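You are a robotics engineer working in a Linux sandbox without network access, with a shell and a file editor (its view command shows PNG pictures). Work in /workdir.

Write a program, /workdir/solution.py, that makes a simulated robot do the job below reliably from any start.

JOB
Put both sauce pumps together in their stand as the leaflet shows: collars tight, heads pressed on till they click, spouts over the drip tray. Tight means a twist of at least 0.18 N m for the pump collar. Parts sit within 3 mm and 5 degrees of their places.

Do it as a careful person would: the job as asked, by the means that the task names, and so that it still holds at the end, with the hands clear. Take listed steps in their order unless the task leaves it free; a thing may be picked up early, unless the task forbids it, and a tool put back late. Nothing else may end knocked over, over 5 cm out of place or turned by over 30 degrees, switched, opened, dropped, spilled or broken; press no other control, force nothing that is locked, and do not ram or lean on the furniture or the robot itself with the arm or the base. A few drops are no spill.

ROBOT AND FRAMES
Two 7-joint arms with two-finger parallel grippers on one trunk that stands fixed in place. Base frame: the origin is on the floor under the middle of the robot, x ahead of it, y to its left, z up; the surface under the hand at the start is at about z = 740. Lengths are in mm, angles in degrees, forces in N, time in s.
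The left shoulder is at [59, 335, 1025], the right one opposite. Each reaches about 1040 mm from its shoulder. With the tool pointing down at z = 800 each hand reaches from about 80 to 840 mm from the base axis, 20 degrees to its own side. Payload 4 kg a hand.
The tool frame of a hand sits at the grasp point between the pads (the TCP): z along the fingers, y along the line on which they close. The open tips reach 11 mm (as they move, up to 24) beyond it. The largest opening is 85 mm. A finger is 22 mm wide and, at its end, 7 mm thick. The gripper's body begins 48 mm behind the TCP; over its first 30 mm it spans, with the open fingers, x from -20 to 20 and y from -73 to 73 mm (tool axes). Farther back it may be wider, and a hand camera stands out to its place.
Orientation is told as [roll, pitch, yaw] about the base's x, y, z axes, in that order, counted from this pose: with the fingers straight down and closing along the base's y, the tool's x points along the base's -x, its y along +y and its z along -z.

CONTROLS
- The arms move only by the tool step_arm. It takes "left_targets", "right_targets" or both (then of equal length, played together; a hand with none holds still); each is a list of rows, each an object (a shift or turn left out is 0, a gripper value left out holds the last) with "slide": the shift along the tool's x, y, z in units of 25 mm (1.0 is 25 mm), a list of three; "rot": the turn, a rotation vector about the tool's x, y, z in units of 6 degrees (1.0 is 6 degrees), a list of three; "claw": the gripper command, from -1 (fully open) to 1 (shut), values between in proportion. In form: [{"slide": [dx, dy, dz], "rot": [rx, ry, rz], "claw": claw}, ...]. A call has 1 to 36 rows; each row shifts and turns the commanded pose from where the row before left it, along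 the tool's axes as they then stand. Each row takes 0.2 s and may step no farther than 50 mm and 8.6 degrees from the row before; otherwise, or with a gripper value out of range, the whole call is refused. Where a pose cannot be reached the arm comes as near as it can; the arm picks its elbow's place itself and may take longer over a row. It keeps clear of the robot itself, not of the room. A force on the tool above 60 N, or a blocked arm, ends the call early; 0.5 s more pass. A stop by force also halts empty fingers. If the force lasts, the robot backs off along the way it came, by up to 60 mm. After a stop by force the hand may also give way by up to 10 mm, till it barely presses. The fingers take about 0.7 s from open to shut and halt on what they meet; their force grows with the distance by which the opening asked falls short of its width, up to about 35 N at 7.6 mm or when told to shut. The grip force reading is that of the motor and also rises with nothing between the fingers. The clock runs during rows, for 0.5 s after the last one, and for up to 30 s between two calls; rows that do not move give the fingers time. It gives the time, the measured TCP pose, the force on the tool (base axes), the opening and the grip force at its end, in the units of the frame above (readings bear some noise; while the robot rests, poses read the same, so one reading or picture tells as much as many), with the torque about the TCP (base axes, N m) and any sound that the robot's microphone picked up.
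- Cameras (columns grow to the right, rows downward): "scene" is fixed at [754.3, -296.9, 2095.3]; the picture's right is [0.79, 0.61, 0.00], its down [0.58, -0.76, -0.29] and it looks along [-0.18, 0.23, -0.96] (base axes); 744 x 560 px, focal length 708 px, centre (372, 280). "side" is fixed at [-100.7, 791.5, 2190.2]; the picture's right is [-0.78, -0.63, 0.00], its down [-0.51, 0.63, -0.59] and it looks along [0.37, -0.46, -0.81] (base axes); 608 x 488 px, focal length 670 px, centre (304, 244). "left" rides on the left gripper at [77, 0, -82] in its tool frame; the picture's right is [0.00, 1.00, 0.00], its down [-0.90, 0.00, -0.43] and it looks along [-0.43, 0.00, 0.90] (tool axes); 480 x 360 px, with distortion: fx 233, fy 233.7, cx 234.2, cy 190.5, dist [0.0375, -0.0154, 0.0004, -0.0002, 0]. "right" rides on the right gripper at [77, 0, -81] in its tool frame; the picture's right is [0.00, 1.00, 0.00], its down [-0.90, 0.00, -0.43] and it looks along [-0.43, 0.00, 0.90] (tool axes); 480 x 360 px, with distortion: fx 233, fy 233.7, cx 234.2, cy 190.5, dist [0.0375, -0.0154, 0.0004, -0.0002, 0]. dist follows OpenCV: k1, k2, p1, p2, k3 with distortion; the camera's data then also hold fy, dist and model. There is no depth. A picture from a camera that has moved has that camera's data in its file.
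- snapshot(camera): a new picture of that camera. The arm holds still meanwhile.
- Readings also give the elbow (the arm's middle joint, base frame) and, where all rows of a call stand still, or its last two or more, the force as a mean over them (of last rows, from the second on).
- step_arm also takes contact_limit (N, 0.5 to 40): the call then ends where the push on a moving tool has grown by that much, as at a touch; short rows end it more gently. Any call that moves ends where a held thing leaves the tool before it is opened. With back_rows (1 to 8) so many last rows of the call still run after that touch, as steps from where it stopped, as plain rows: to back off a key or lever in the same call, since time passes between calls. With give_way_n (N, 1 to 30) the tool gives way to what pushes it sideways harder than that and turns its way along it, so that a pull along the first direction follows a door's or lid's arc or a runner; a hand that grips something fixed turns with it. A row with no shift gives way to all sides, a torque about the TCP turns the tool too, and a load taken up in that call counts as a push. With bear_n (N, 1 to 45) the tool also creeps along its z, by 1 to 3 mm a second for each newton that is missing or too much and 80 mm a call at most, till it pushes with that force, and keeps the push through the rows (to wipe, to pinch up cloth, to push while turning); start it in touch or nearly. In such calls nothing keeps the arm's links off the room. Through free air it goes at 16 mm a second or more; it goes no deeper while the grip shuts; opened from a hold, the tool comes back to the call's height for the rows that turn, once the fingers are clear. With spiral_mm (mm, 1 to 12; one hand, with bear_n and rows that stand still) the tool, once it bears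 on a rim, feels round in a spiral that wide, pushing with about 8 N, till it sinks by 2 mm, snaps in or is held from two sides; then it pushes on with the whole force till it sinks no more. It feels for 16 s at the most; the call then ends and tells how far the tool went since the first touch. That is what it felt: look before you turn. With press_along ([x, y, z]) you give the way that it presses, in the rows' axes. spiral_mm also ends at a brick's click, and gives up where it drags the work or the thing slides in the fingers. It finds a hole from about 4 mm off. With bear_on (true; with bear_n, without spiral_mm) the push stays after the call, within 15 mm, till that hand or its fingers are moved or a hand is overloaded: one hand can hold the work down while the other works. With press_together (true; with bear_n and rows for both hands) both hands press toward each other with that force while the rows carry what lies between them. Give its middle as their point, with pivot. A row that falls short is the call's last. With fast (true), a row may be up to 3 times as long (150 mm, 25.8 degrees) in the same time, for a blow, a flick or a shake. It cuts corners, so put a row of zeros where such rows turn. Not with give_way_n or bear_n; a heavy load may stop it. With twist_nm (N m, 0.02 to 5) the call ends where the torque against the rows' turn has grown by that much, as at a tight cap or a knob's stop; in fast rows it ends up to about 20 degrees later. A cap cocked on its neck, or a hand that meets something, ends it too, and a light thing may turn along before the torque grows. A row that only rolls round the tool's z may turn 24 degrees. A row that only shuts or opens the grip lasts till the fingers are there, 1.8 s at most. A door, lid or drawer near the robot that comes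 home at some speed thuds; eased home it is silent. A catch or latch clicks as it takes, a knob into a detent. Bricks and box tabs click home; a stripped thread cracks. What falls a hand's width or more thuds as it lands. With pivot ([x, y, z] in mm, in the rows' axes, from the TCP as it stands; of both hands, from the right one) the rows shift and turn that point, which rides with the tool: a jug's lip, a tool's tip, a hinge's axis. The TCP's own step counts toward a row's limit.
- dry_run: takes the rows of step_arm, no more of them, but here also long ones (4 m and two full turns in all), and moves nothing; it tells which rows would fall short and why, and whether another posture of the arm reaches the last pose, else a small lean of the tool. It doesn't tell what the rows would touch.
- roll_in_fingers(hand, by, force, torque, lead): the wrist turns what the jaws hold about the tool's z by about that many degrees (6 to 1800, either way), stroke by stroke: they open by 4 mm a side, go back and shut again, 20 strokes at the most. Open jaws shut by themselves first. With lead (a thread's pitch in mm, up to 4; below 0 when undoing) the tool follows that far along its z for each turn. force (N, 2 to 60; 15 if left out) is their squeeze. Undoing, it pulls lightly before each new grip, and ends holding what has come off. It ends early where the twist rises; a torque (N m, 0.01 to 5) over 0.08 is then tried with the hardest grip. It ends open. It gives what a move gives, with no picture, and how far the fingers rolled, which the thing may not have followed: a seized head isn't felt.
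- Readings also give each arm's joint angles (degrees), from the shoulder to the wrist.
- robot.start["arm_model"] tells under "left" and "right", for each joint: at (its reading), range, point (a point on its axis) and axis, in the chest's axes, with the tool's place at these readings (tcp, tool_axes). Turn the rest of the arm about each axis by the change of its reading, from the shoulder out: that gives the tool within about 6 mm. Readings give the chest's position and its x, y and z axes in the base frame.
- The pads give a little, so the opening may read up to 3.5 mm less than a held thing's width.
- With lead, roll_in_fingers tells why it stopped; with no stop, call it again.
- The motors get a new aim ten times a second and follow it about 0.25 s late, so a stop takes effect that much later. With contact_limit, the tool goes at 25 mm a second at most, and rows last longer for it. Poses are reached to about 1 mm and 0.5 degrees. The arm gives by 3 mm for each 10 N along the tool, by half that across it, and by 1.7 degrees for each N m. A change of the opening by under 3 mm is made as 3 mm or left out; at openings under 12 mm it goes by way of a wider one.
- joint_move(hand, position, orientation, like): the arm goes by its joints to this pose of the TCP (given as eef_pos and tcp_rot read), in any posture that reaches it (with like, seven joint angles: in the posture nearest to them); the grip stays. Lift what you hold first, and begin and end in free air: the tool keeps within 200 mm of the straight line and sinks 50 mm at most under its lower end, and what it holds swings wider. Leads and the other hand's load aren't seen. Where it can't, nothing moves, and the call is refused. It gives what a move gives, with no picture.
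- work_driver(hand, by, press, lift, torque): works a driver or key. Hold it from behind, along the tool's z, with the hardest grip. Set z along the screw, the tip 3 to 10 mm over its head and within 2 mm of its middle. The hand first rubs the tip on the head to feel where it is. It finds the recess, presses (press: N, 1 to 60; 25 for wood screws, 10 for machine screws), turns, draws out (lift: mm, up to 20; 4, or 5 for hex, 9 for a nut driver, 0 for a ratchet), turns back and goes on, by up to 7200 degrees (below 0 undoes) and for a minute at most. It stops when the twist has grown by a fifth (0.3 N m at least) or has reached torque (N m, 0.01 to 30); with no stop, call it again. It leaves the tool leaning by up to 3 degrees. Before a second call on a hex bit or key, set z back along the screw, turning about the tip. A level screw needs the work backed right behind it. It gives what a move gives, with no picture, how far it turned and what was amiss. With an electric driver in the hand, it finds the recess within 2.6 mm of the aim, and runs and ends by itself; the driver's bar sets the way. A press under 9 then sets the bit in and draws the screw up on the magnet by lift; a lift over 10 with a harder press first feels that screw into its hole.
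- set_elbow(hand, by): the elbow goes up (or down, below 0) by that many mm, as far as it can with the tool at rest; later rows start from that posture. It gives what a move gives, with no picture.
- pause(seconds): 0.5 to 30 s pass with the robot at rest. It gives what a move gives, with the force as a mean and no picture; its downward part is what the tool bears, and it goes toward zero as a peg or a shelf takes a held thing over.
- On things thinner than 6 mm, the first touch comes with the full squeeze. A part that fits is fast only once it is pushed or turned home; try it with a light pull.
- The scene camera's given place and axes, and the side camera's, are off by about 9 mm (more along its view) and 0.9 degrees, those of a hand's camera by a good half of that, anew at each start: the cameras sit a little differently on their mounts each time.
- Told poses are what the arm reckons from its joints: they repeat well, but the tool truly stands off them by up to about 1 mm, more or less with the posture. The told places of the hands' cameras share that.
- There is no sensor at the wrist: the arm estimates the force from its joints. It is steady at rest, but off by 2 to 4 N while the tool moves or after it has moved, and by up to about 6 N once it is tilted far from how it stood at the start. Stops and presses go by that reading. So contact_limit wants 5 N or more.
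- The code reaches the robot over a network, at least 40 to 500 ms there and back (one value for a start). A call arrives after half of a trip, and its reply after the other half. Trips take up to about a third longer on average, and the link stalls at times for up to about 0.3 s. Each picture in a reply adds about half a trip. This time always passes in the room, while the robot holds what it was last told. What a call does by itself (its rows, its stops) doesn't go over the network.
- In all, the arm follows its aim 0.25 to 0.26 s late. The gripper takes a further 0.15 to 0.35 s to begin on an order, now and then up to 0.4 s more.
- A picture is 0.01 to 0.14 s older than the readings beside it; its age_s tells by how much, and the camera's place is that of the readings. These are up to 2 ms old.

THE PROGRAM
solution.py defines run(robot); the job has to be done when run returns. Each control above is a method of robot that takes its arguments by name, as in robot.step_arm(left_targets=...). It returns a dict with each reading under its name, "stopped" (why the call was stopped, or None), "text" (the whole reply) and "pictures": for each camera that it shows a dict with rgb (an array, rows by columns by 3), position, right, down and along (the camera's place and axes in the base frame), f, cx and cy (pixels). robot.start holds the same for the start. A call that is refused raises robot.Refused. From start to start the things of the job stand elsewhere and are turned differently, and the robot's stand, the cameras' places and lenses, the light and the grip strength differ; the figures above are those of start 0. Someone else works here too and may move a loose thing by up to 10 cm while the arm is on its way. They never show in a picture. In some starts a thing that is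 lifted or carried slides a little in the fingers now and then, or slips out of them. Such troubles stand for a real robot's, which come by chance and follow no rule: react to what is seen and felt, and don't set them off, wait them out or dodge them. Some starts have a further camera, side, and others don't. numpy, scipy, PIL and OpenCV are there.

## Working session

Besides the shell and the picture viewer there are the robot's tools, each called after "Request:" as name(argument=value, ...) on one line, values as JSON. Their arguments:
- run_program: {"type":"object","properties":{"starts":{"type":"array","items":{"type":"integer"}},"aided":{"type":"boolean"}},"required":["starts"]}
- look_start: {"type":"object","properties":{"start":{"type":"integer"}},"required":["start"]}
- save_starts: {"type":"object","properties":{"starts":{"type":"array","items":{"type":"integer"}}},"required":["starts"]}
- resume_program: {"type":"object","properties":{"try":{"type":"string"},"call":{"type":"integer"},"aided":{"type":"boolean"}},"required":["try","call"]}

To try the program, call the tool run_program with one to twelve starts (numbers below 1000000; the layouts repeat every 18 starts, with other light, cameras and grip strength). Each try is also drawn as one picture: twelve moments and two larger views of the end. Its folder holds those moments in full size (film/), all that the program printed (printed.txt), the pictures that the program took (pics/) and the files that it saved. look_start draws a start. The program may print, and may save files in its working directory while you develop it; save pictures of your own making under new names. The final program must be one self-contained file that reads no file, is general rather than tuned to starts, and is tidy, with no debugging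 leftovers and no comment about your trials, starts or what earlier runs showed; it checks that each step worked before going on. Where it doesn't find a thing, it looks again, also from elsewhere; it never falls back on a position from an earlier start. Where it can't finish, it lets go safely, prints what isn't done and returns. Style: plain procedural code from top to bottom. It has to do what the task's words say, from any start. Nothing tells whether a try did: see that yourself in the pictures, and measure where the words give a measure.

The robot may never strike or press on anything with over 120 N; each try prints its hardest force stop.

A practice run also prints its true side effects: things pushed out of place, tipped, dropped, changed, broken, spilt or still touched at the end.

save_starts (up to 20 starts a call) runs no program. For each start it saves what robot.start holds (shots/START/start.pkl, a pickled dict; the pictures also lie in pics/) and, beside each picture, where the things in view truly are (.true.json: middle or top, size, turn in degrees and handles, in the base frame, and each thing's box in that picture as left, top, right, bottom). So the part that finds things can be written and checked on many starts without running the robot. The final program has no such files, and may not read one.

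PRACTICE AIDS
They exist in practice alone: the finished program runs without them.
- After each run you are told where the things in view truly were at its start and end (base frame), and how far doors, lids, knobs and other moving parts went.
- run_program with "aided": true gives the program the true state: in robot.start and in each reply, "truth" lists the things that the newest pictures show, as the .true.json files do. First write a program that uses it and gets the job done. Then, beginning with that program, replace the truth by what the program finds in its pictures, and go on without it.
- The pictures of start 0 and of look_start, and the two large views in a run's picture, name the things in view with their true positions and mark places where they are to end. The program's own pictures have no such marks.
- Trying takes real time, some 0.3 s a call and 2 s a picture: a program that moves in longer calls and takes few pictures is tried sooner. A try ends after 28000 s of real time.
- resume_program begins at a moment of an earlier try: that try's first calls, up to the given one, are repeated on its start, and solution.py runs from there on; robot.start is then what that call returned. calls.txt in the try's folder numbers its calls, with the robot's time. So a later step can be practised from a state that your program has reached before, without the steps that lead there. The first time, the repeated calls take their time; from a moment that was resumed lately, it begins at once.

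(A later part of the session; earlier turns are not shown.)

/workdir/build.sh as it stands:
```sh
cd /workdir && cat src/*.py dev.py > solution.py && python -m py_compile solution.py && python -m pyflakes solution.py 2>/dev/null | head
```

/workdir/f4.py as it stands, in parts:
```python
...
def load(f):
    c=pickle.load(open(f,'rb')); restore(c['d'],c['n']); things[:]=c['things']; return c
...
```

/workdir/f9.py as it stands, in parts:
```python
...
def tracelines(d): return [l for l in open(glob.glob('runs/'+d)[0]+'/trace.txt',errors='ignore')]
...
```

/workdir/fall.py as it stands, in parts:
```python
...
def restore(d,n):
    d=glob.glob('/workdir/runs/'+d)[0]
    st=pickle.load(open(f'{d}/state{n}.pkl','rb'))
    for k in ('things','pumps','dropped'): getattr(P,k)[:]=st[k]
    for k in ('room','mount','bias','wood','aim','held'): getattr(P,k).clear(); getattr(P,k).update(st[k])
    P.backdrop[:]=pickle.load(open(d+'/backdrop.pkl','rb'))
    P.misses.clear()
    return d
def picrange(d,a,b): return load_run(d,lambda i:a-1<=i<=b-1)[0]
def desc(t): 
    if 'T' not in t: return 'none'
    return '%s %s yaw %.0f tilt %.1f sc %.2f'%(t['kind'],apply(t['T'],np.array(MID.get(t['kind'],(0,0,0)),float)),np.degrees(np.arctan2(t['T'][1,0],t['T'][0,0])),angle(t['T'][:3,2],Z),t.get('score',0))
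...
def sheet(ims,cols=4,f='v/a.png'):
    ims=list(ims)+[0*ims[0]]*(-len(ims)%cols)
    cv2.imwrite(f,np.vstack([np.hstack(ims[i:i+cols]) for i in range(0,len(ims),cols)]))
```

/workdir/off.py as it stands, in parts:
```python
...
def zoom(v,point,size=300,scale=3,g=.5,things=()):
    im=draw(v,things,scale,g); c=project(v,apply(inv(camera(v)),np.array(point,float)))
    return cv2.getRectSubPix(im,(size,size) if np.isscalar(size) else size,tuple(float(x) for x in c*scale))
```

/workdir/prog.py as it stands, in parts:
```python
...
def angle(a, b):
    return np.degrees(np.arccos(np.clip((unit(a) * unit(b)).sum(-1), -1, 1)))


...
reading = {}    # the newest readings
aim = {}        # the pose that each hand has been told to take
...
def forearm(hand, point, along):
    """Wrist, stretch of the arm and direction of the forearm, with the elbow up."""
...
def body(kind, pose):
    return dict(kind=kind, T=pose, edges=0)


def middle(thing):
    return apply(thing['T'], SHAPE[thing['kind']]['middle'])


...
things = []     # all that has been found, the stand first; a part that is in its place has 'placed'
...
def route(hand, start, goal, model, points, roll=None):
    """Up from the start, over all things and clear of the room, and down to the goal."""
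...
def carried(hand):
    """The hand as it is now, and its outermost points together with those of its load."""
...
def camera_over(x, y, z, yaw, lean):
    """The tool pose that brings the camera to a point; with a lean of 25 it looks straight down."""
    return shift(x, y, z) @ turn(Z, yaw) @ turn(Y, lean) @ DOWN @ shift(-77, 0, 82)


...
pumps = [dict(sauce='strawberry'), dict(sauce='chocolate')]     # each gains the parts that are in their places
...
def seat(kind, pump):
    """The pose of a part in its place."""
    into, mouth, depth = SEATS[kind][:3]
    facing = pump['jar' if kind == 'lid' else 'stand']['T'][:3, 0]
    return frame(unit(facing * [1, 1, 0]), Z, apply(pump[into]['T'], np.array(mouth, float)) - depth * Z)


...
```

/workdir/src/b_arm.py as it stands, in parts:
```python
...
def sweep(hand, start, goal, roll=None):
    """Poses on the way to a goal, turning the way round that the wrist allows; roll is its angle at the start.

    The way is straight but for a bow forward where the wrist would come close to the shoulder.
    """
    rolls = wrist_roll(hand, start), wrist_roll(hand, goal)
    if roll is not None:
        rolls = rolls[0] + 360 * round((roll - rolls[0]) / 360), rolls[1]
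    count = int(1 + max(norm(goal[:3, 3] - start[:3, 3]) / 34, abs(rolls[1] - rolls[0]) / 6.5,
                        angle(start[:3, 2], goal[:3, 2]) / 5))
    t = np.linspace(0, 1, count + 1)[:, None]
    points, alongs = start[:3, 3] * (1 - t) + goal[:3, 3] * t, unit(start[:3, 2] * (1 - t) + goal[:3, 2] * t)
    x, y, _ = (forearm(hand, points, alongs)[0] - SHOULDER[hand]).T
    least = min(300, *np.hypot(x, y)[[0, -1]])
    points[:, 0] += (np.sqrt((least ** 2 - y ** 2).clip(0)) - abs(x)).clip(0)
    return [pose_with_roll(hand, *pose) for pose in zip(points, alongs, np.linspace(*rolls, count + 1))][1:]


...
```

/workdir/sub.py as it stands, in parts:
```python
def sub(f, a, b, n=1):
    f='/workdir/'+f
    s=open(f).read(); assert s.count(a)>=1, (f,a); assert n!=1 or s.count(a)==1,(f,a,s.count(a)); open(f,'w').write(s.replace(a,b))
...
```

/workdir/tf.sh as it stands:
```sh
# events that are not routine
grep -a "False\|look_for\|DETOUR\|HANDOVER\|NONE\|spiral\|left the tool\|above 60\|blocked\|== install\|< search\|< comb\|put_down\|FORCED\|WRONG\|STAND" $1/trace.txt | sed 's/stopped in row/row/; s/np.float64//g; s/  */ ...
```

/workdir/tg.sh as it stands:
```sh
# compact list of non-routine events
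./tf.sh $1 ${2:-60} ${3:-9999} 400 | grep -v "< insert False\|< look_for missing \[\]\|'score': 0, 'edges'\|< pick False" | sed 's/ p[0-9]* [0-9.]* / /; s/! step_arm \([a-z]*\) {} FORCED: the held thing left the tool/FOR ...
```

```bash
cd /workdir && grep -A40 "== install tray" runs/029_start238/trace.txt | cut -c1-200 | head -40; python3 - <<'EOF'
from f9 import *
d='029_start238'
n=[int(l.split()[0]) for l in tracelines(d) if '== install tray' in l][0]
full=restore(d,n); V=picrange(full,118,121)
part=body('tray',seat('tray',pumps[0]))
print(desc(things[0]),desc(part),[q for q in V[2]['truth'] if q['name'] in('drip tray','pump stand')])
sheet([zoom(v,middle(part),(640,480),2,things=[part,things[0]]) for v in V],2)
EOF
```

```text
 408 p112  795.4 == install tray
 410 p112  802.6 < make_plan right price 20.1 tilt 0 w 41 DETOUR at [ 326.4 -218.4  758.6] 
 410 p112  802.6 > pick 
 413 p113  805.8   < refit True tray [ 327.8 -218.5  764.5] yaw -160 tilt 2.3 sc 0.87 | err [-0.2  1.5  5.5] tyaw 20.0 ttilt 0 
 415 p114  807.6   < refit True tray [ 327.5 -219.9  761.9] yaw -160 tilt 1.7 sc 0.98 | err [-0.5  0.1  2.9] tyaw 20.0 ttilt 0 
 415 p114  807.6   < refit True tray [ 327.5 -220.   759.5] yaw -161 tilt 0.0 sc 0.86 | err [-0.5 -0.   0.5] tyaw 20.0 ttilt 0 
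 418 p114  813.5 < pick True w 52.7 40.7 
 418 p114  813.5 > put_down 
 420 p115  817.9   in hand moved(tool) [ 0.   0.1 -0.4] [-0.1  0.3 -0.2] w 40.7 tray [580.4 -60.  934.8] yaw 120 tilt 0.3 sc 0.81 | err [-0.6  1.   0.8] tyaw -60.0 ttilt 1
 422 p115  819.7   ! step_arm right {'contact_limit': 6} stopped in row 4 (right hand): the force on the tool changed by as much as was asked; the  [] [580.2, -59.6, 768.6] F [0.0, 0.8, 2.4] w 40.7
 424 p115  824.8 < put_down None w 52.7 54.0 
 425 p115  824.8 < make_plan right price 13.8 tilt 45 w 41  at [580.  -60.  748.5] 
 425 p115  824.8 > pick 
 429 p116  836.0   < refit True tray [578.8 -59.9 749.5] yaw 120 tilt 0.0 sc 1.03 | err [-2.2  0.1  0.5] tyaw -60.0 ttilt 0 
 431 p117  837.8   < refit True tray [579.2 -60.1 749.5] yaw 120 tilt 0.0 sc 0.92 | err [-1.8 -0.1  0.5] tyaw -60.0 ttilt 0 
 431 p117  837.8   < refit True tray [578.9 -59.9 749.5] yaw 120 tilt 0.0 sc 0.98 | err [-2.1  0.1  0.5] tyaw -60.0 ttilt 0 
 434 p117  843.9 < pick True w 52.7 40.7 
 434 p117  843.9 > insert 
 436 p117  847.3   ! set_elbow right {'by': np.float64(20.4882223779357)} None [] [325.3, 119.1, 954.7] F [-0.4, -0.8, 0.7] w 40.7
 437 p118  848.4   in hand moved(tool) [2.2 0.2 6.6] [-0.   4.4 -0.3] w 40.7 tray [403.2  97.2 928.2] yaw 164 tilt 4.3 sc 0.54 | err [ 2.2 -2.8 -0.8] tyaw -16.0 ttilt 4
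 437 p118  848.4   < refit True stand [373.5   0.5 762.4] yaw 164 tilt 0.0 sc 0.77 | err [-1.5 -1.5  0.4] tyaw 164.0 ttilt 0 
 437 p118  848.4   < refit True stand [373.5   0.5 762.4] yaw 164 tilt 0.0 sc 0.77 | err [-1.5 -1.5  0.4] tyaw 164.0 ttilt 0 
 440 p119  851.5   in hand moved(tool) [ 0.1 -0.3  0. ] [0.1 0.1 0.2] w 40.7 tray [387.6  52.4 769.1] yaw 164 tilt 0.1 sc 0.65 | err [ 2.6 -3.6  0.1] tyaw -15.0 ttilt 0
 441 p119  851.5   ! step_arm right {'contact_limit': 6} stopped in row 4 (right hand): the force on the tool changed by as much as was asked; the  [] [309.1, 74.9, 783.7] F [1.7, -1.2, 2.0] w 40.7
 443 p120  854.0   in hand moved(tool) [-0.2 -0.  -0.2] [-0.  -0.2  0. ] w 40.7 tray [387.7  52.9 768.7] yaw 164 tilt 0.4 sc 0.74 | err [ 1.7 -3.1 -0.3] tyaw -15.0 ttilt 0
 444 p120  854.0   ! step_arm right {'contact_limit': 6} stopped in row 3 (right hand): the force on the tool changed by as much as was asked; the  [] [308.4, 75.2, 783.6] F [-0.6, 0.0, 3.3] w 40.7
 445 p120  855.6   ! step_arm right {'bear_n': 10, 'spiral_mm': 4} stopped in row 8 (right hand): it sank and bears again, or is held from two sides; the com [] [311.0, 72.7, 777.5] F [0.2, -0.1, 2.7]
 445 p120  861.1 < insert True w 52.7 40.7 
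 447 p120  863.8 > in_place 
 448 p121  863.8   < refit True tray [384.7  52.4 757.7] yaw 165 tilt 0.0 sc 1.02 | err [-4.3 -1.6  0.7] tyaw -15.0 ttilt 0 
 451 p121  869.0   ! set_elbow right {'by': np.float64(16.260041217009757)} None [] [396.9, 35.6, 947.7] F [1.0, 0.5, 1.4] w 54.0
 452 p122  870.0   < refit True tray [385.6  52.1 757.7] yaw 165 tilt 0.0 sc 0.76 | err [-3.4 -1.9  0.7] tyaw -15.0 ttilt 0 
 452 p122  870.0 < in_place True w 52.7 54.0 
 455 p123  873.5   < refit True stand [373.    2.8 762.4] yaw 164 tilt 0.0 sc 0.94 | err [-2.   0.8  0.4] tyaw 164.0 ttilt 0 
 455 p123  873.5 < aim_spout head [419.   -9.9 894.5] yaw 165 tilt 0.0 sc 0.80 | err [-1.   0.1 -0.5] tyaw 165.0 ttilt 0 
 458 p124  876.7   < refit True stand [372.9   2.5 762.4] yaw 164 tilt 0.0 sc 0.90 | err [-2.1  0.5  0.4] tyaw 164.0 ttilt 0 
 458 p124  876.7 < aim_spout head [326.1  14.2 894.5] yaw 166 tilt 0.0 sc 0.70 | err [-0.9  0.2 -0.5] tyaw 166.0 ttilt 0 
stand [373.44   2.73 762.49] yaw 164 tilt 0.0 sc 0.00 tray [387.98  54.52 757.79] yaw 164 tilt 0.0 sc 0.00 [{'name': 'pump stand', 'centre': [375.0, 2.0, 762.0], 'size': [184.0, 166.0, 45.0], 'yaw': 164.0, 'tilt': 0, 'foot_top_z': [740.0, 785.0]}, {'name': 'drip tray', 'centre': [386.0, 56.0, 769.0], 'size': [150.0, 41.0, 19.0], 'yaw': -15.0, 'tilt': 0, 'foot_top_z': [759.0, 778.0]}]
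```

View /workdir/v/a.png

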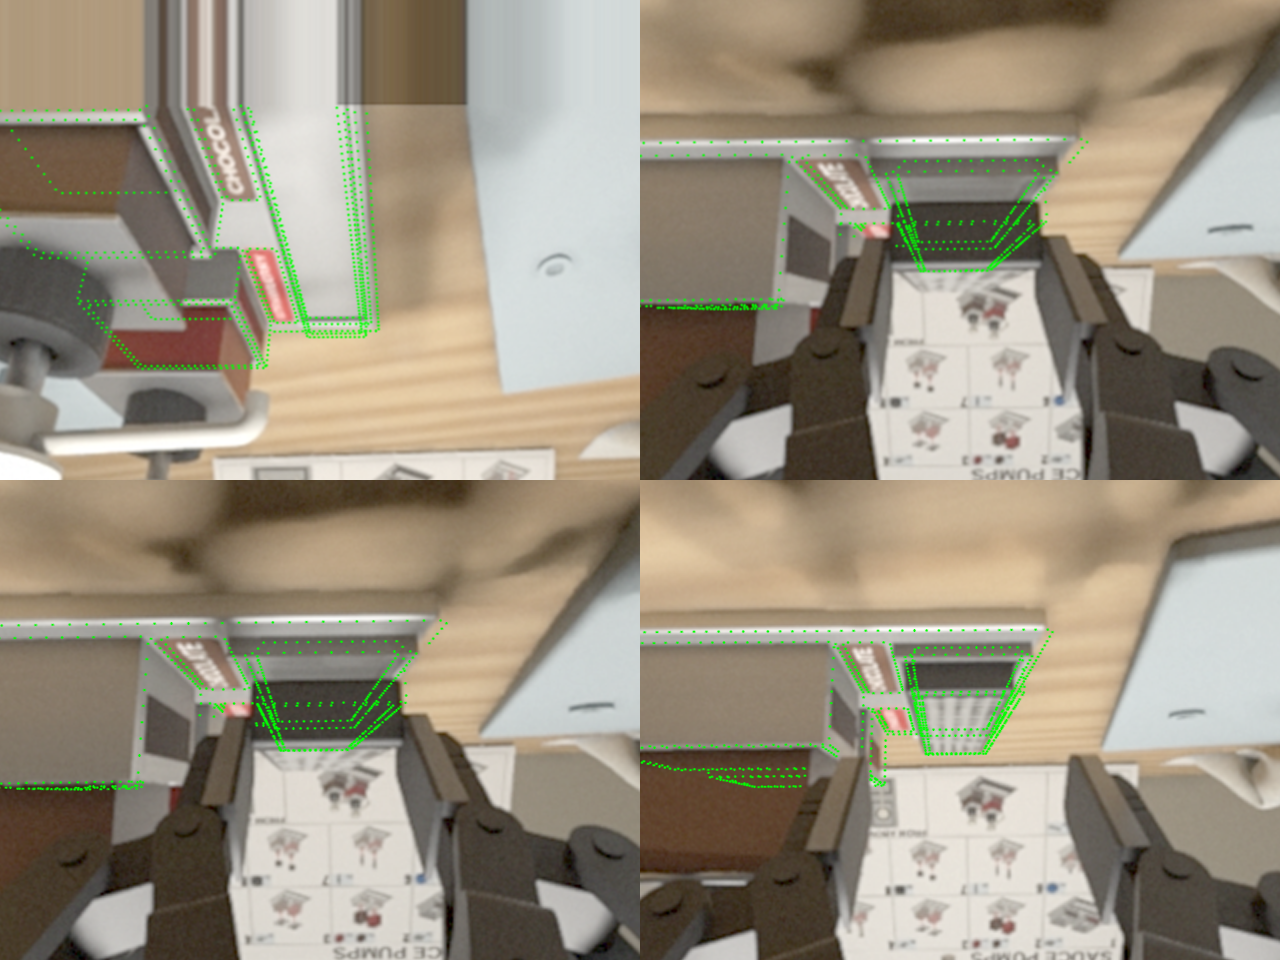

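```bash
cd /workdir && cat > f32.py <<'EOF'
from f9 import *
d=restore('030_start244',337)
L=pickle.load(open(d+'/log.pkl','rb'))
for n,k,r in L[:338]:
    if n not in('dry_run','snapshot'): P.reading.update(r)
for i in range(336,345):
    r=L[i][2]; print(i,L[i][0],r.get('right_eef_pos'),r.get('right_elbow'),r.get('right_joint angles'))
way=route('right',aim['right'],camera_over(410,-340,1110,180,0),*carried('right'),-reading['right_joint angles'][6])
for T in way:
    w,s,dr=forearm('right',T[:3,3],T[:3,2]); print(T[:3,3].round(),T[:3,2],'wrist',w.round(),'elbow',(w-314.5*dr).round(),'stretch %.0f bend %.0f'%(s,angle(dr,T[:3,2])))
EOF
python3 f32.py; ./build.sh; ls force.json resume.json 2>&1
```

```text
336 step_arm [372.3, -38.9, 874.1] [119.0, 60.3, 1169.9] [82.2, 69.9, -8.6, 129.1, 91.8, 98.6, -19.2]
337 snapshot None None None
338 dry_run None None None
339 step_arm [360.0, -138.8, 1016.5] [240.1, -259.1, 1398.9] [24.5, 28.2, -77.2, 145.2, 82.1, 94.7, -4.9]
340 set_elbow [360.1, -138.7, 1016.3] [206.1, -266.2, 1414.1] [27.0, 23.1, -70.2, 145.2, 83.0, 87.8, -3.6]
341 step_arm [347.7, -172.5, 1023.9] [183.9, -429.0, 1414.9] [-33.2, 22.8, -117.7, 136.8, 70.0, 73.9, -15.6]
342 set_elbow [347.7, -172.5, 1023.9] [87.1, -415.1, 1436.1] [-62.2, 12.7, -132.6, 137.1, 66.9, 57.2, -6.9]
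343 step_arm [361.8, -139.5, 1058.2] [82.0, -400.0, 1439.9] [-60.3, 10.4, -130.1, 128.0, 61.7, 59.1, 1.5]
344 step_arm [357.1, -166.0, 1053.9] [93.9, -438.0, 1430.0] [-64.4, 16.1, -132.2, 127.5, 57.4, 61.4, -6.5]
[ 372.  -39. 1010.] [ 1.   -0.01 -0.01] wrist [  63.  -37. 1012.] elbow [  63.  -41. 1326.] stretch 298 bend 90
[ 370.  -56. 1011.] [ 1.   -0.01 -0.06] wrist [  61.  -54. 1031.] elbow [  61.  -62. 1346.] stretch 282 bend 86
[ 437.  -72. 1012.] [ 0.99 -0.01 -0.13] wrist [ 130.  -70. 1052.] elbow [ 123.  -96. 1366.] stretch 275 bend 81
[ 479.  -89. 1013.] [ 0.98 -0.01 -0.2 ] wrist [ 176.  -87. 1076.] elbow [ 152. -138. 1385.] stretch 279 bend 74
[ 503. -106. 1014.] [ 0.96 -0.01 -0.28] wrist [ 206. -104. 1101.] elbow [ 159. -178. 1403.] stretch 284 bend 66
[ 518. -123. 1015.] [ 0.93 -0.01 -0.36] wrist [ 230. -121. 1128.] elbow [ 154. -216. 1418.] stretch 293 bend 56
[ 525. -139. 1016.] [ 0.89 -0.01 -0.45] wrist [ 249. -137. 1156.] elbow [ 141. -250. 1429.] stretch 304 bend 46
[ 525. -156. 1017.] [ 0.84 -0.01 -0.54] wrist [ 265. -154. 1184.] elbow [ 124. -278. 1437.] stretch 317 bend 36
[ 520. -173. 1018.] [ 0.78 -0.01 -0.63] wrist [ 279. -171. 1212.] elbow [ 106. -300. 1442.] stretch 332 bend 28
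[ 508. -189. 1019.] [ 0.7  -0.   -0.71] wrist [ 290. -188. 1239.] elbow [  90. -316. 1444.] stretch 347 bend 24
[ 493. -206. 1020.] [ 0.62 -0.   -0.78] wrist [ 300. -205. 1262.] elbow [  75. -326. 1446.] stretch 362 bend 26
[ 474. -223. 1021.] [ 0.54 -0.   -0.84] wrist [ 309. -222. 1282.] elbow [  64. -333. 1446.] stretch 376 bend 31
[ 454. -240. 1022.] [ 0.45 -0.   -0.89] wrist [ 316. -239. 1299.] elbow [  55. -336. 1446.] stretch 388 bend 38
[ 432. -256. 1023.] [ 0.36 -0.   -0.93] wrist [ 321. -256. 1312.] elbow [  49. -338. 1446.] stretch 397 bend 45
[ 411. -273. 1024.] [ 0.27 -0.   -0.96] wrist [ 326. -273. 1322.] elbow [  44. -338. 1446.] stretch 404 bend 51
[ 390. -290. 1025.] [ 0.2  -0.   -0.98] wrist [ 329. -289. 1329.] elbow [  41. -338. 1446.] stretch 409 bend 57
[ 370. -307. 1026.] [ 0.12 -0.   -0.99] wrist [ 332. -306. 1333.] elbow [  39. -337. 1446.] stretch 412 bend 62
[ 351. -323. 1027.] [ 0.06 -0.   -1.  ] wrist [ 333. -323. 1336.] elbow [  38. -336. 1445.] stretch 414 bend 66
[ 333. -340. 1028.] [-0.  0. -1.] wrist [ 333. -340. 1338.] elbow [  38. -335. 1445.] stretch 416 bend 70
[ 333. -340. 1028.] [-0.  0. -1.] wrist [ 333. -340. 1338.] elbow [  38. -335. 1445.] stretch 416 bend 70
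ls: cannot access 'force.json': No such file or directory
ls: cannot access 'resume.json': No such file or directory
```

```bash
cd /workdir && cat > p1.py <<'EOF'
from sub import *
sub('src/b_arm.py',"least = min(300, *np.hypot(x, y)[[0, -1]])","least = np.linspace(*np.minimum(np.hypot(x, y)[[0, -1]], 300), count + 1)")
EOF
python3 p1.py; python3 f32.py | tail -21; ./build.sh; cp -r src /tmp/src_031
```

```text
344 step_arm [357.1, -166.0, 1053.9] [93.9, -438.0, 1430.0] [-64.4, 16.1, -132.2, 127.5, 57.4, 61.4, -6.5]
[ 372.  -39. 1010.] [ 1.   -0.01 -0.01] wrist [  63.  -37. 1012.] elbow [  63.  -41. 1326.] stretch 298 bend 90
[ 462.  -56. 1011.] [ 1.   -0.01 -0.06] wrist [ 153.  -54. 1031.] elbow [ 146.  -75. 1345.] stretch 297 bend 85
[ 497.  -72. 1012.] [ 0.99 -0.01 -0.13] wrist [ 190.  -70. 1052.] elbow [ 170. -111. 1364.] stretch 297 bend 79
[ 520.  -89. 1013.] [ 0.98 -0.01 -0.2 ] wrist [ 217.  -87. 1076.] elbow [ 179. -147. 1382.] stretch 299 bend 72
[ 536. -106. 1014.] [ 0.96 -0.01 -0.28] wrist [ 239. -104. 1101.] elbow [ 178. -183. 1399.] stretch 302 bend 63
[ 545. -123. 1015.] [ 0.93 -0.01 -0.36] wrist [ 256. -121. 1128.] elbow [ 168. -216. 1414.] stretch 309 bend 54
[ 548. -139. 1016.] [ 0.89 -0.01 -0.45] wrist [ 271. -137. 1156.] elbow [ 153. -247. 1426.] stretch 318 bend 44
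[ 545. -156. 1017.] [ 0.84 -0.01 -0.54] wrist [ 284. -154. 1184.] elbow [ 135. -274. 1434.] stretch 330 bend 34
[ 536. -173. 1018.] [ 0.78 -0.01 -0.63] wrist [ 295. -171. 1212.] elbow [ 117. -295. 1440.] stretch 343 bend 27
[ 523. -189. 1019.] [ 0.7  -0.   -0.71] wrist [ 304. -188. 1239.] elbow [ 100. -311. 1443.] stretch 357 bend 23
[ 505. -206. 1020.] [ 0.62 -0.   -0.78] wrist [ 312. -205. 1262.] elbow [  85. -322. 1445.] stretch 371 bend 25
[ 485. -223. 1021.] [ 0.54 -0.   -0.84] wrist [ 319. -222. 1282.] elbow [  72. -329. 1446.] stretch 383 bend 31
[ 462. -240. 1022.] [ 0.45 -0.   -0.89] wrist [ 324. -239. 1299.] elbow [  63. -334. 1446.] stretch 393 bend 38
[ 439. -256. 1023.] [ 0.36 -0.   -0.93] wrist [ 328. -256. 1312.] elbow [  55. -336. 1446.] stretch 401 bend 45
[ 416. -273. 1024.] [ 0.27 -0.   -0.96] wrist [ 331. -273. 1322.] elbow [  50. -337. 1446.] stretch 408 bend 51
[ 394. -290. 1025.] [ 0.2  -0.   -0.98] wrist [ 333. -289. 1329.] elbow [  45. -337. 1446.] stretch 412 bend 57
[ 373. -307. 1026.] [ 0.12 -0.   -0.99] wrist [ 334. -306. 1333.] elbow [  42. -337. 1446.] stretch 414 bend 62
[ 352. -323. 1027.] [ 0.06 -0.   -1.  ] wrist [ 334. -323. 1336.] elbow [  40. -336. 1446.] stretch 415 bend 66
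[ 333. -340. 1028.] [-0.  0. -1.] wrist [ 333. -340. 1338.] elbow [  38. -335. 1445.] stretch 416 bend 70
[ 333. -340. 1028.] [-0.  0. -1.] wrist [ 333. -340. 1338.] elbow [  38. -335. 1445.] stretch 416 bend 70
```

Request:
run_program(starts=[249,250,251,252,253,254,255,256,257], aided=true)

```text
start 249: the program ran to its end; ended at 865 s after 398 calls; force stops 0; side effects: none; picture: runs/031_start249/film.png
truly, at the start (base frame, mm): pump stand middle [500.0, -1.0, 762.0], turned -79.0 degrees; strawberry jar middle [555.0, 300.0, 789.0], turned -90.0 degrees; jar lid middle [503.0, 407.0, 752.0], turned -160.0 degrees; pump barrel middle [455.0, 310.0, 796.0], turned -90.0 degrees; valve ball middle [586.0, 349.0, 757.0], turned -7.0 degrees; pump plunger middle [408.0, 328.0, 801.0], turned -1.0 degrees; chocolate jar middle [550.0, -380.0, 785.0], turned 43.0 degrees; jar lid middle [589.0, -215.0, 762.0], turned 174.0 degrees; pump barrel middle [441.0, -386.0, 786.0], turned 100.0 degrees; valve ball middle [529.0, -215.0, 757.0], turned -100.0 degrees; pump plunger middle [497.0, -264.0, 801.0], turned 3.0 degrees; drip tray middle [310.0, -245.0, 759.0], turned -90.0 degrees; pump collar middle [556.0, 155.0, 763.0], turned 29.0 degrees; pump head middle [358.0, 256.0, 763.0], turned 86.0 degrees; pump collar middle [380.0, -180.0, 763.0], turned -90.0 degrees; pump head middle [380.0, -276.0, 763.0], turned 0.0 degrees
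truly, at the end (base frame, mm): pump stand middle [500.0, -1.0, 762.0], turned -79.0 degrees; strawberry jar middle [528.0, 54.0, 787.0], turned -80.0 degrees; jar lid middle [547.0, -41.0, 832.0], turned 100.0 degrees; pump barrel middle [546.0, -42.0, 806.0], turned -126.0 degrees; valve ball middle [546.0, -42.0, 770.0], turned -43.0 degrees; pump plunger middle [546.0, -42.0, 842.0], turned -37.0 degrees; chocolate jar middle [546.0, -41.0, 787.0], turned 100.0 degrees; jar lid middle [528.0, 54.0, 832.0], turned -81.0 degrees; pump barrel middle [527.0, 54.0, 806.0], turned 150.0 degrees; pump plunger middle [527.0, 54.0, 842.0], turned 26.0 degrees; drip tray middle [448.0, -12.0, 757.0], turned 101.0 degrees; pump collar middle [547.0, -41.0, 846.0], turned 41.0 degrees; pump head middle [511.0, -49.0, 895.0], turned -79.0 degrees; pump collar middle [528.0, 54.0, 846.0], turned -125.0 degrees; pump head middle [492.0, 47.0, 895.0], turned -78.0 degrees; pump parts board middle [440.0, -245.0, 759.0], turned -90.0 degrees
Both pumps are put together.
 str:49 cho:30 lid:30 lid:32 bar:32 bar:32 bal:40 bal:34 plu:30 plu:30 col:118 col:113 hea:53 hea:46 tra:37 | real 647 cpu 66 calls 399

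start 250: the program ran to its end; ended at 839 s after 428 calls; force stops 0; side effects: none; picture: runs/031_start250/film.png
truly, at the start (base frame, mm): pump stand middle [502.0, -62.0, 762.0], turned -93.0 degrees; strawberry jar middle [608.0, 265.0, 786.0], turned -96.0 degrees; jar lid middle [512.0, 109.0, 762.0], turned -65.0 degrees; pump barrel middle [457.0, 199.0, 796.0], turned 48.0 degrees; valve ball middle [380.0, 102.0, 757.0], turned -26.0 degrees; pump plunger middle [315.0, 211.0, 801.0], turned -114.0 degrees; chocolate jar middle [590.0, -443.0, 784.0], turned -158.0 degrees; jar lid middle [584.0, -292.0, 762.0], turned 4.0 degrees; pump barrel middle [393.0, -322.0, 796.0], turned 175.0 degrees; valve ball middle [513.0, -352.0, 757.0], turned 179.0 degrees; pump plunger middle [366.0, -372.0, 801.0], turned 163.0 degrees; drip tray middle [284.0, -199.0, 759.0], turned -116.0 degrees; pump collar middle [517.0, 335.0, 753.0], turned -160.0 degrees; pump head middle [366.0, 214.0, 763.0], turned 179.0 degrees; pump collar middle [390.0, -270.0, 763.0], turned -97.0 degrees; pump head middle [430.0, -449.0, 753.0], turned -99.0 degrees
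truly, at the end (base frame, mm): pump stand middle [502.0, -62.0, 762.0], turned -93.0 degrees; strawberry jar middle [542.0, -16.0, 787.0], turned -94.0 degrees; jar lid middle [542.0, -16.0, 832.0], turned -95.0 degrees; pump barrel middle [542.0, -16.0, 806.0], turned 29.0 degrees; pump plunger middle [539.0, -111.0, 842.0], turned -73.0 degrees; chocolate jar middle [538.0, -111.0, 787.0], turned 86.0 degrees; jar lid middle [538.0, -111.0, 832.0], turned -94.0 degrees; pump barrel middle [538.0, -111.0, 806.0], turned -160.0 degrees; valve ball middle [542.0, -16.0, 770.0], turned -148.0 degrees; pump plunger middle [542.0, -16.0, 842.0], turned -172.0 degrees; drip tray middle [448.0, -58.0, 757.0], turned -92.0 degrees; pump collar middle [542.0, -16.0, 846.0], turned 154.0 degrees; pump head middle [506.0, -14.0, 895.0], turned -92.0 degrees; pump collar middle [538.0, -111.0, 846.0], turned -89.0 degrees; pump head middle [503.0, -111.0, 895.0], turned -91.0 degrees; pump parts board middle [440.0, -295.0, 759.0], turned -90.0 degrees
Both pumps are put together.
 str:44 cho:34 lid:90 lid:29 bar:27 bar:26 bal:38 bal:31 plu:23 plu:30 col:110 col:101 hea:48 hea:39 tra:26 | real 641 cpu 83 calls 429

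start 251: the program ran to its end; ended at 986 s after 445 calls; force stops 0; side effects: none; picture: runs/031_start251/film.png
truly, at the start (base frame, mm): pump stand middle [558.0, -5.0, 762.0], turned 167.0 degrees; strawberry jar middle [729.0, 289.0, 786.0], turned 62.0 degrees; jar lid middle [674.0, 186.0, 762.0], turned -110.0 degrees; pump barrel middle [425.0, 316.0, 796.0], turned 93.0 degrees; valve ball middle [423.0, 142.0, 757.0], turned -103.0 degrees; pump plunger middle [489.0, 323.0, 801.0], turned 149.0 degrees; chocolate jar middle [661.0, -367.0, 786.0], turned -48.0 degrees; jar lid middle [669.0, -227.0, 762.0], turned -58.0 degrees; pump barrel middle [551.0, -399.0, 786.0], turned -32.0 degrees; valve ball middle [555.0, -199.0, 757.0], turned -24.0 degrees; pump plunger middle [554.0, -239.0, 801.0], turned -91.0 degrees; drip tray middle [381.0, -281.0, 759.0], turned -88.0 degrees; pump collar middle [498.0, 132.0, 761.0], turned 83.0 degrees; pump head middle [386.0, 232.0, 763.0], turned 14.0 degrees; pump collar middle [484.0, -161.0, 763.0], turned -11.0 degrees; pump head middle [478.0, -268.0, 763.0], turned -1.0 degrees
truly, at the end (base frame, mm): pump stand middle [559.0, -5.0, 762.0], turned 167.0 degrees; strawberry jar middle [598.0, -51.0, 787.0], turned -13.0 degrees; jar lid middle [504.0, -31.0, 832.0], turned 166.0 degrees; pump barrel middle [503.0, -32.0, 806.0], turned 49.0 degrees; valve ball middle [598.0, -50.0, 770.0], turned -103.0 degrees; pump plunger middle [504.0, -32.0, 842.0], turned 111.0 degrees; chocolate jar middle [504.0, -31.0, 787.0], turned -13.0 degrees; jar lid middle [598.0, -50.0, 832.0], turned -14.0 degrees; pump barrel middle [598.0, -50.0, 806.0], turned 3.0 degrees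; valve ball middle [503.0, -32.0, 770.0], turned -82.0 degrees; pump plunger middle [598.0, -50.0, 842.0], turned -67.0 degrees; drip tray middle [569.0, 48.0, 757.0], turned -13.0 degrees; pump collar middle [504.0, -31.0, 846.0], turned 68.0 degrees; pump head middle [512.0, 3.0, 895.0], turned 167.0 degrees; pump collar middle [598.0, -50.0, 846.0], turned -10.0 degrees; pump head middle [606.0, -15.0, 895.0], turned 168.0 degrees
Both pumps are put together.
 str:58 cho:34 lid:27 lid:34 bar:34 bar:32 bal:42 bal:109 plu:37 plu:33 col:119 col:109 hea:47 hea:58 tra:41 | real 700 cpu 84 calls 446

start 252: the program ran to its end; ended at 1205 s after 509 calls; force stops 0; side effects: none; picture: runs/031_start252/film.png
truly, at the start (base frame, mm): pump stand middle [618.0, 5.0, 762.0], turned -14.0 degrees; strawberry jar middle [723.0, 271.0, 787.0], turned -119.0 degrees; jar lid middle [650.0, 188.0, 762.0], turned -94.0 degrees; pump barrel middle [587.0, 298.0, 796.0], turned 16.0 degrees; valve ball middle [582.0, 153.0, 757.0], turned -77.0 degrees; pump plunger middle [530.0, 249.0, 801.0], turned 32.0 degrees; chocolate jar middle [684.0, -311.0, 789.0], turned -172.0 degrees; jar lid middle [670.0, -188.0, 762.0], turned -29.0 degrees; pump barrel middle [498.0, -366.0, 786.0], turned 42.0 degrees; valve ball middle [606.0, -275.0, 757.0], turned 2.0 degrees; pump plunger middle [532.0, -299.0, 801.0], turned 90.0 degrees; drip tray middle [374.0, -245.0, 759.0], turned -113.0 degrees; pump collar middle [474.0, 186.0, 763.0], turned -94.0 degrees; pump head middle [406.0, 311.0, 760.0], turned -121.0 degrees; pump collar middle [477.0, -178.0, 763.0], turned -89.0 degrees; pump head middle [478.0, -274.0, 763.0], turned 1.0 degrees
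truly, at the end (base frame, mm): pump stand middle [618.0, 5.0, 762.0], turned -14.0 degrees; strawberry jar middle [581.0, 52.0, 787.0], turned -15.0 degrees; jar lid middle [675.0, 30.0, 832.0], turned -15.0 degrees; pump barrel middle [674.0, 31.0, 806.0], turned 27.0 degrees; valve ball middle [581.0, 52.0, 770.0], turned 137.0 degrees; pump plunger middle [582.0, 52.0, 842.0], turned 7.0 degrees; chocolate jar middle [674.0, 30.0, 787.0], turned -15.0 degrees; jar lid middle [582.0, 52.0, 832.0], turned -15.0 degrees; pump barrel middle [581.0, 52.0, 806.0], turned 70.0 degrees; pump plunger middle [675.0, 31.0, 842.0], turned 162.0 degrees; drip tray middle [604.0, -47.0, 757.0], turned -15.0 degrees; pump collar middle [582.0, 52.0, 846.0], turned -125.0 degrees; pump head middle [573.0, 17.0, 895.0], turned -14.0 degrees; pump collar middle [675.0, 30.0, 846.0], turned -160.0 degrees; pump head middle [666.0, -4.0, 896.0], turned -14.0 degrees; pump parts board middle [539.0, 246.0, 759.0], turned -94.0 degrees
Both pumps are put together.
 str:149 cho:119 lid:36 lid:34 bar:40 bar:35 bal:112 bal:40 plu:35 plu:34 col:123 col:118 hea:61 hea:52 tra:39 | real 788 cpu 101 calls 510

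start 253: the program ran to its end; ended at 858 s after 425 calls; force stops 0; side effects: none; picture: runs/031_start253/film.png
truly, at the start (base frame, mm): pump stand middle [482.0, -4.0, 762.0], turned -21.0 degrees; strawberry jar middle [595.0, 313.0, 789.0], turned 51.0 degrees; jar lid middle [476.0, 385.0, 754.0], turned -77.0 degrees; pump barrel middle [655.0, 156.0, 753.0], turned -111.0 degrees; valve ball middle [318.0, 193.0, 757.0], turned -103.0 degrees; pump plunger middle [507.0, 301.0, 801.0], turned -19.0 degrees; chocolate jar middle [619.0, -333.0, 787.0], turned 82.0 degrees; jar lid middle [523.0, -239.0, 762.0], turned -4.0 degrees; pump barrel middle [589.0, -216.0, 796.0], turned 156.0 degrees; valve ball middle [375.0, -308.0, 757.0], turned -54.0 degrees; pump plunger middle [435.0, -241.0, 801.0], turned 28.0 degrees; drip tray middle [300.0, -291.0, 759.0], turned -75.0 degrees; pump collar middle [458.0, 147.0, 763.0], turned -169.0 degrees; pump head middle [315.0, 290.0, 763.0], turned 136.0 degrees; pump collar middle [380.0, -180.0, 763.0], turned -90.0 degrees; pump head middle [440.0, -391.0, 753.0], turned 65.0 degrees
truly, at the end (base frame, mm): pump stand middle [482.0, -4.0, 762.0], turned -21.0 degrees; strawberry jar middle [451.0, 48.0, 787.0], turned -22.0 degrees; jar lid middle [451.0, 48.0, 832.0], turned 157.0 degrees; pump barrel middle [451.0, 49.0, 806.0], turned 152.0 degrees; valve ball middle [451.0, 49.0, 770.0], turned -94.0 degrees; pump plunger middle [541.0, 13.0, 842.0], turned -49.0 degrees; chocolate jar middle [541.0, 13.0, 787.0], turned 159.0 degrees; jar lid middle [541.0, 13.0, 832.0], turned -22.0 degrees; pump barrel middle [541.0, 13.0, 806.0], turned -176.0 degrees; pump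 plunger middle [451.0, 49.0, 842.0], turned 56.0 degrees; drip tray middle [462.0, -54.0, 757.0], turned -20.0 degrees; pump collar middle [541.0, 13.0, 846.0], turned -159.0 degrees; pump head middle [528.0, -20.0, 895.0], turned -20.0 degrees; pump collar middle [451.0, 48.0, 846.0], turned -171.0 degrees; pump head middle [438.0, 15.0, 895.0], turned -21.0 degrees; pump parts board middle [440.0, -245.0, 759.0], turned -90.0 degrees
Both pumps are put together.
 str:57 cho:44 lid:24 lid:31 bar:27 bar:78 bal:33 bal:29 plu:23 plu:27 col:113 col:112 hea:46 hea:45 tra:25 | real 675 cpu 77 calls 426

start 254: the program ran to its end; ended at 938 s after 432 calls; force stops 0; side effects: none; picture: runs/031_start254/film.png
truly, at the start (base frame, mm): pump stand middle [454.0, 11.0, 762.0], turned -100.0 degrees; strawberry jar middle [694.0, 266.0, 789.0], turned 65.0 degrees; jar lid middle [682.0, 174.0, 762.0], turned 107.0 degrees; pump barrel middle [487.0, 221.0, 796.0], turned 14.0 degrees; valve ball middle [466.0, 159.0, 757.0], turned 87.0 degrees; pump plunger middle [499.0, 278.0, 801.0], turned -139.0 degrees; chocolate jar middle [654.0, -320.0, 789.0], turned -139.0 degrees; jar lid middle [632.0, -191.0, 762.0], turned -180.0 degrees; pump barrel middle [529.0, -158.0, 796.0], turned -89.0 degrees; valve ball middle [539.0, -270.0, 757.0], turned 168.0 degrees; pump plunger middle [513.0, -387.0, 791.0], turned 54.0 degrees; drip tray middle [372.0, -305.0, 759.0], turned -69.0 degrees; pump collar middle [637.0, 390.0, 753.0], turned -60.0 degrees; pump head middle [392.0, 280.0, 760.0], turned -127.0 degrees; pump collar middle [480.0, -180.0, 763.0], turned -90.0 degrees; pump head middle [474.0, -275.0, 763.0], turned 175.0 degrees
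truly, at the end (base frame, mm): pump stand middle [454.0, 11.0, 762.0], turned -100.0 degrees; strawberry jar middle [499.0, 53.0, 787.0], turned 79.0 degrees; jar lid middle [482.0, -43.0, 832.0], turned 79.0 degrees; pump barrel middle [500.0, 53.0, 806.0], turned -15.0 degrees; valve ball middle [500.0, 53.0, 770.0], turned 26.0 degrees; pump plunger middle [483.0, -42.0, 842.0], turned 179.0 degrees; chocolate jar middle [482.0, -43.0, 787.0], turned -101.0 degrees; jar lid middle [500.0, 53.0, 832.0], turned -102.0 degrees; pump barrel middle [482.0, -42.0, 806.0], turned -69.0 degrees; valve ball middle [482.0, -42.0, 770.0], turned 129.0 degrees; pump plunger middle [499.0, 53.0, 842.0], turned 92.0 degrees; drip tray middle [400.0, 20.0, 757.0], turned 80.0 degrees; pump collar middle [482.0, -43.0, 846.0], turned 129.0 degrees; pump head middle [447.0, -36.0, 895.0], turned -101.0 degrees; pump collar middle [500.0, 53.0, 846.0], turned -98.0 degrees; pump head middle [463.0, 57.0, 895.0], turned -98.0 degrees
Both pumps are put together.
 str:50 cho:75 lid:28 lid:31 bar:30 bar:31 bal:41 bal:37 plu:29 plu:31 col:107 col:127 hea:49 hea:55 tra:53 | real 679 cpu 78 calls 433

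start 255: the program ran to its end; ended at 1151 s after 524 calls; force stops 0; side effects: none; picture: runs/031_start255/film.png
truly, at the start (base frame, mm): pump stand middle [473.0, 5.0, 762.0], turned 157.0 degrees; strawberry jar middle [589.0, 292.0, 789.0], turned -124.0 degrees; jar lid middle [602.0, 198.0, 762.0], turned -91.0 degrees; pump barrel middle [503.0, 315.0, 796.0], turned -91.0 degrees; valve ball middle [525.0, 154.0, 757.0], turned 88.0 degrees; pump plunger middle [502.0, 250.0, 801.0], turned -91.0 degrees; chocolate jar middle [625.0, -366.0, 786.0], turned 159.0 degrees; jar lid middle [571.0, -185.0, 762.0], turned -98.0 degrees; pump barrel middle [438.0, -374.0, 786.0], turned 21.0 degrees; valve ball middle [529.0, -401.0, 747.0], turned -139.0 degrees; pump plunger middle [583.0, -259.0, 801.0], turned 154.0 degrees; drip tray middle [357.0, -350.0, 759.0], turned 94.0 degrees; pump collar middle [389.0, 187.0, 763.0], turned -165.0 degrees; pump head middle [407.0, 276.0, 763.0], turned -73.0 degrees; pump collar middle [429.0, -178.0, 763.0], turned -89.0 degrees; pump head middle [430.0, -274.0, 763.0], turned 1.0 degrees
truly, at the end (base frame, mm): pump stand middle [473.0, 5.0, 762.0], turned 157.0 degrees; strawberry jar middle [503.0, -48.0, 787.0], turned -24.0 degrees; jar lid middle [503.0, -48.0, 832.0], turned -24.0 degrees; pump barrel middle [503.0, -48.0, 806.0], turned -130.0 degrees; valve ball middle [503.0, -48.0, 770.0], turned 28.0 degrees; pump plunger middle [414.0, -10.0, 842.0], turned -125.0 degrees; chocolate jar middle [415.0, -10.0, 787.0], turned 156.0 degrees; jar lid middle [415.0, -10.0, 832.0], turned 155.0 degrees; pump barrel middle [415.0, -10.0, 806.0], turned 68.0 degrees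; pump plunger middle [503.0, -48.0, 842.0], turned -176.0 degrees; drip tray middle [493.0, 55.0, 757.0], turned 157.0 degrees; pump collar middle [415.0, -10.0, 846.0], turned 112.0 degrees; pump head middle [517.0, -15.0, 895.0], turned 157.0 degrees; pump collar middle [503.0, -48.0, 846.0], turned -174.0 degrees; pump head middle [428.0, 24.0, 895.0], turned 158.0 degrees; pump parts board middle [487.0, 250.0, 759.0], turned -91.0 degrees
Both pumps are put together.
 str:257 cho:28 lid:108 lid:33 bar:31 bar:31 bal:38 bal:34 plu:27 plu:31 col:120 col:117 hea:48 hea:57 tra:36 | real 809 cpu 107 calls 525

start 256: the program ran to its end; ended at 807 s after 416 calls; force stops 0; side effects: none; picture: runs/031_start256/film.png
truly, at the start (base frame, mm): pump stand middle [375.0, 2.0, 762.0], turned 164.0 degrees; strawberry jar middle [546.0, 329.0, 789.0], turned -54.0 degrees; jar lid middle [416.0, 402.0, 752.0], turned -123.0 degrees; pump barrel middle [408.0, 212.0, 796.0], turned -152.0 degrees; valve ball middle [519.0, 165.0, 757.0], turned -161.0 degrees; pump plunger middle [352.0, 219.0, 801.0], turned 161.0 degrees; chocolate jar middle [513.0, -385.0, 784.0], turned -180.0 degrees; jar lid middle [555.0, -195.0, 762.0], turned -90.0 degrees; pump barrel middle [431.0, -367.0, 786.0], turned -76.0 degrees; valve ball middle [421.0, -309.0, 757.0], turned 31.0 degrees; pump plunger middle [499.0, -254.0, 801.0], turned 169.0 degrees; drip tray middle [328.0, -220.0, 759.0], turned 20.0 degrees; pump collar middle [592.0, 189.0, 763.0], turned -90.0 degrees; pump head middle [278.0, 202.0, 760.0], turned -31.0 degrees; pump collar middle [367.0, -329.0, 763.0], turned -99.0 degrees; pump head middle [586.0, -419.0, 753.0], turned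 -2.0 degrees
truly, at the end (base frame, mm): pump stand middle [375.0, 2.0, 762.0], turned 164.0 degrees; strawberry jar middle [411.0, -46.0, 787.0], turned 164.0 degrees; jar lid middle [318.0, -21.0, 832.0], turned 162.0 degrees; pump barrel middle [411.0, -45.0, 806.0], turned 176.0 degrees; valve ball middle [411.0, -45.0, 770.0], turned -154.0 degrees; pump plunger middle [412.0, -45.0, 842.0], turned 137.0 degrees; chocolate jar middle [318.0, -21.0, 787.0], turned 163.0 degrees; jar lid middle [411.0, -45.0, 832.0], turned 163.0 degrees; pump barrel middle [318.0, -22.0, 806.0], turned -36.0 degrees; pump plunger middle [318.0, -21.0, 842.0], turned -164.0 degrees; drip tray middle [388.0, 54.0, 757.0], turned -16.0 degrees; pump collar middle [411.0, -45.0, 846.0], turned -138.0 degrees; pump head middle [327.0, 13.0, 895.0], turned 165.0 degrees; pump collar middle [318.0, -21.0, 846.0], turned -51.0 degrees; pump head middle [421.0, -11.0, 895.0], turned 165.0 degrees; pump parts board middle [440.0, 245.0, 759.0], turned -90.0 degrees
Both pumps are put together.
 str:49 cho:30 lid:24 lid:26 bar:24 bar:27 bal:36 bal:31 plu:26 plu:27 col:101 col:108 hea:44 hea:49 tra:60 | real 612 cpu 69 calls 417

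start 257: the program ran to its end; ended at 1085 s after 506 calls; force stops 0; side effects: none; picture: runs/031_start257/film.png
truly, at the start (base frame, mm): pump stand middle [485.0, -7.0, 762.0], turned -15.0 degrees; strawberry jar middle [535.0, 247.0, 789.0], turned 109.0 degrees; jar lid middle [595.0, 395.0, 754.0], turned 174.0 degrees; pump barrel middle [389.0, 243.0, 796.0], turned 27.0 degrees; valve ball middle [511.0, 401.0, 747.0], turned 54.0 degrees; pump plunger middle [315.0, 249.0, 801.0], turned -44.0 degrees; chocolate jar middle [588.0, -335.0, 789.0], turned -22.0 degrees; jar lid middle [576.0, -206.0, 762.0], turned -49.0 degrees; pump barrel middle [490.0, -286.0, 796.0], turned -114.0 degrees; valve ball middle [409.0, -349.0, 757.0], turned 177.0 degrees; pump plunger middle [506.0, -399.0, 791.0], turned 153.0 degrees; drip tray middle [287.0, -304.0, 759.0], turned 128.0 degrees; pump collar middle [528.0, 138.0, 761.0], turned -14.0 degrees; pump head middle [379.0, 346.0, 760.0], turned 160.0 degrees; pump collar middle [380.0, -180.0, 763.0], turned -90.0 degrees; pump head middle [380.0, -276.0, 763.0], turned 0.0 degrees
truly, at the end (base frame, mm): pump stand middle [485.0, -7.0, 762.0], turned -15.0 degrees; strawberry jar middle [449.0, 42.0, 787.0], turned -16.0 degrees; jar lid middle [449.0, 42.0, 832.0], turned 163.0 degrees; pump barrel middle [541.0, 16.0, 806.0], turned 12.0 degrees; valve ball middle [449.0, 42.0, 770.0], turned 5.0 degrees; pump plunger middle [449.0, 42.0, 842.0], turned -62.0 degrees; chocolate jar middle [541.0, 16.0, 787.0], turned -16.0 degrees; jar lid middle [542.0, 17.0, 832.0], turned -17.0 degrees; pump barrel middle [449.0, 42.0, 806.0], turned -71.0 degrees; pump plunger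 middle [542.0, 17.0, 842.0], turned -165.0 degrees; drip tray middle [470.0, -59.0, 757.0], turned 164.0 degrees; pump collar middle [449.0, 42.0, 846.0], turned -165.0 degrees; pump head middle [439.0, 8.0, 895.0], turned -15.0 degrees; pump collar middle [542.0, 17.0, 846.0], turned -105.0 degrees; pump head middle [533.0, -18.0, 895.0], turned -15.0 degrees; pump parts board middle [446.0, 251.0, 759.0], turned -90.0 degrees
Both pumps are put together.
 str:53 cho:33 lid:29 lid:29 bar:28 bar:31 bal:37 bal:34 plu:30 plu:30 col:109 col:124 hea:46 hea:254 tra:59 | real 768 cpu 100 calls 507
```

```bash
cd /workdir && for s in 250 251 252 255 257; do echo "--- $s"; ./tg.sh runs/031_start$s | sed -n '19,$p' | grep -v "== install" | cut -c1-170; done
```

```text
--- 250
 110 ! step_arm left {} row 4 (left hand): the held thing left the tool; the commanded pose is now the [] [512, 110, 814]
 112 put_down None
 128 search lid [512 110 762. ] yaw 115 tilt 0 sc 1.05 | err [-0 0 0. ] tyaw -65 ttilt 0 
 136 comb lid [512 110 762. ] yaw 115 tilt 0 sc 0.99 | err [-0 0 -0. ] tyaw -65 ttilt 0 edges 1050 at [512 110 756]
--- 251
 251 look_for missing ['ball']
--- 252
 72 ! step_arm left {} row 15 (left hand): the held thing left the tool; the commanded pose is now the [] [589, 94, 948]
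 75 put_down None
 91 search strawberry jar [615 139 802] yaw 153 tilt 32 sc 0.73 | err [-0 0 -0] tyaw 153 ttilt 32
 99 comb strawberry jar [615 139. 802] yaw 153 tilt 32 sc 0.73 | err [-0 0. -0] tyaw 153 ttilt 32 edges 982 at [614. 136 798]
 125 refit False chocolate jar [ 682 -311. 789. ] yaw 8 tilt 0 sc 0.22 | err [ 26 -12. 0. ] tyaw -170 ttilt 0 
 142 search chocolate jar [ 655 -299 789. ] yaw 10 tilt 0 sc 0.87 | err [-0 -0 0. ] tyaw -170 ttilt 0
 152 comb chocolate jar [ 655 -299 788] yaw 10 tilt 0 sc 0.75 | err [-0 -0 -0] tyaw -170 ttilt 0 edges 1163 at [ 655 -299 783
 304 look_for missing ['ball']
--- 255
 73 ! step_arm left {} row 18 (left hand): the held thing left the tool; the commanded pose is now the [] [517, -11, 948]
 86 put_down None
 102 search strawberry jar [509 -27 792] yaw -20 tilt 79 sc 0.52 | err [ 5 18 -9] tyaw 158 ttilt 45
 112 comb strawberry jar [502 -48 802] yaw -23 tilt 42 sc 0.55 | err [-1 -2 0] tyaw 158 ttilt 45 edges 818 at [511 -22 791]
 119 refit False strawberry jar [502 -46. 802] yaw 157 tilt 44 sc 0.40 | err [-1 -0. 0] tyaw 158 ttilt 45 
 135 search strawberry jar [511 -29 796] yaw -21 tilt 71 sc 0.59 | err [ 7 16 -5] tyaw 158 ttilt 45
 145 comb strawberry jar [503. -46 802] yaw -22 tilt 45 sc 0.84 | err [-1. -0 0] tyaw 158 ttilt 45 edges 796 at [513 -24 795]
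 194 ! step_arm left {} row 5 (left hand): the held thing left the tool; the commanded pose is now the [] [590, 178, 908]
 196 put_down None
 212 search lid [603 199 762] yaw 88 tilt 0 sc 0.98 | err [ 0 -0 0] tyaw -92 ttilt 0
 220 comb lid [602 199 762. ] yaw 88 tilt 0 sc 0.94 | err [-0 -0 -0. ] tyaw -92 ttilt 0 edges 1004 at [603 199 756]
--- 257
 352 ! step_arm left {} row 23 (left hand): the held thing left the tool; the commanded pose is now the [] [412, 187, 962]
 354 put_down None
 369 search head [390 205 761] yaw 59 tilt 77 sc 0.84 | err [0 0 0] tyaw 62 ttilt 77
 376 comb head [390 206. 761] yaw 60 tilt 78 sc 0.87 | err [0 1. 0] tyaw 62 ttilt 77 edges 671 at [372 205 763]
 377 make_plan left price 25 tilt 50 w 8 DETOUR at [372 205 763] 
 402 search head [391. 205 761] yaw 61 tilt 77 sc 0.86 | err [1. 0 0] tyaw 61 ttilt 77
 409 comb head [390 205 761] yaw 58 tilt 78 sc 0.85 | err [0 0 0] tyaw 61 ttilt 77 edges 662 at [373 205 763]
 410 make_plan left price 7 tilt 90 w 8 HANDOVER at [373. 205 763] 
 433 put_down None
 464 make_plan right price 18 tilt 15 w 41 DETOUR at [ 287 -305 760] 
 478 put_down None
```

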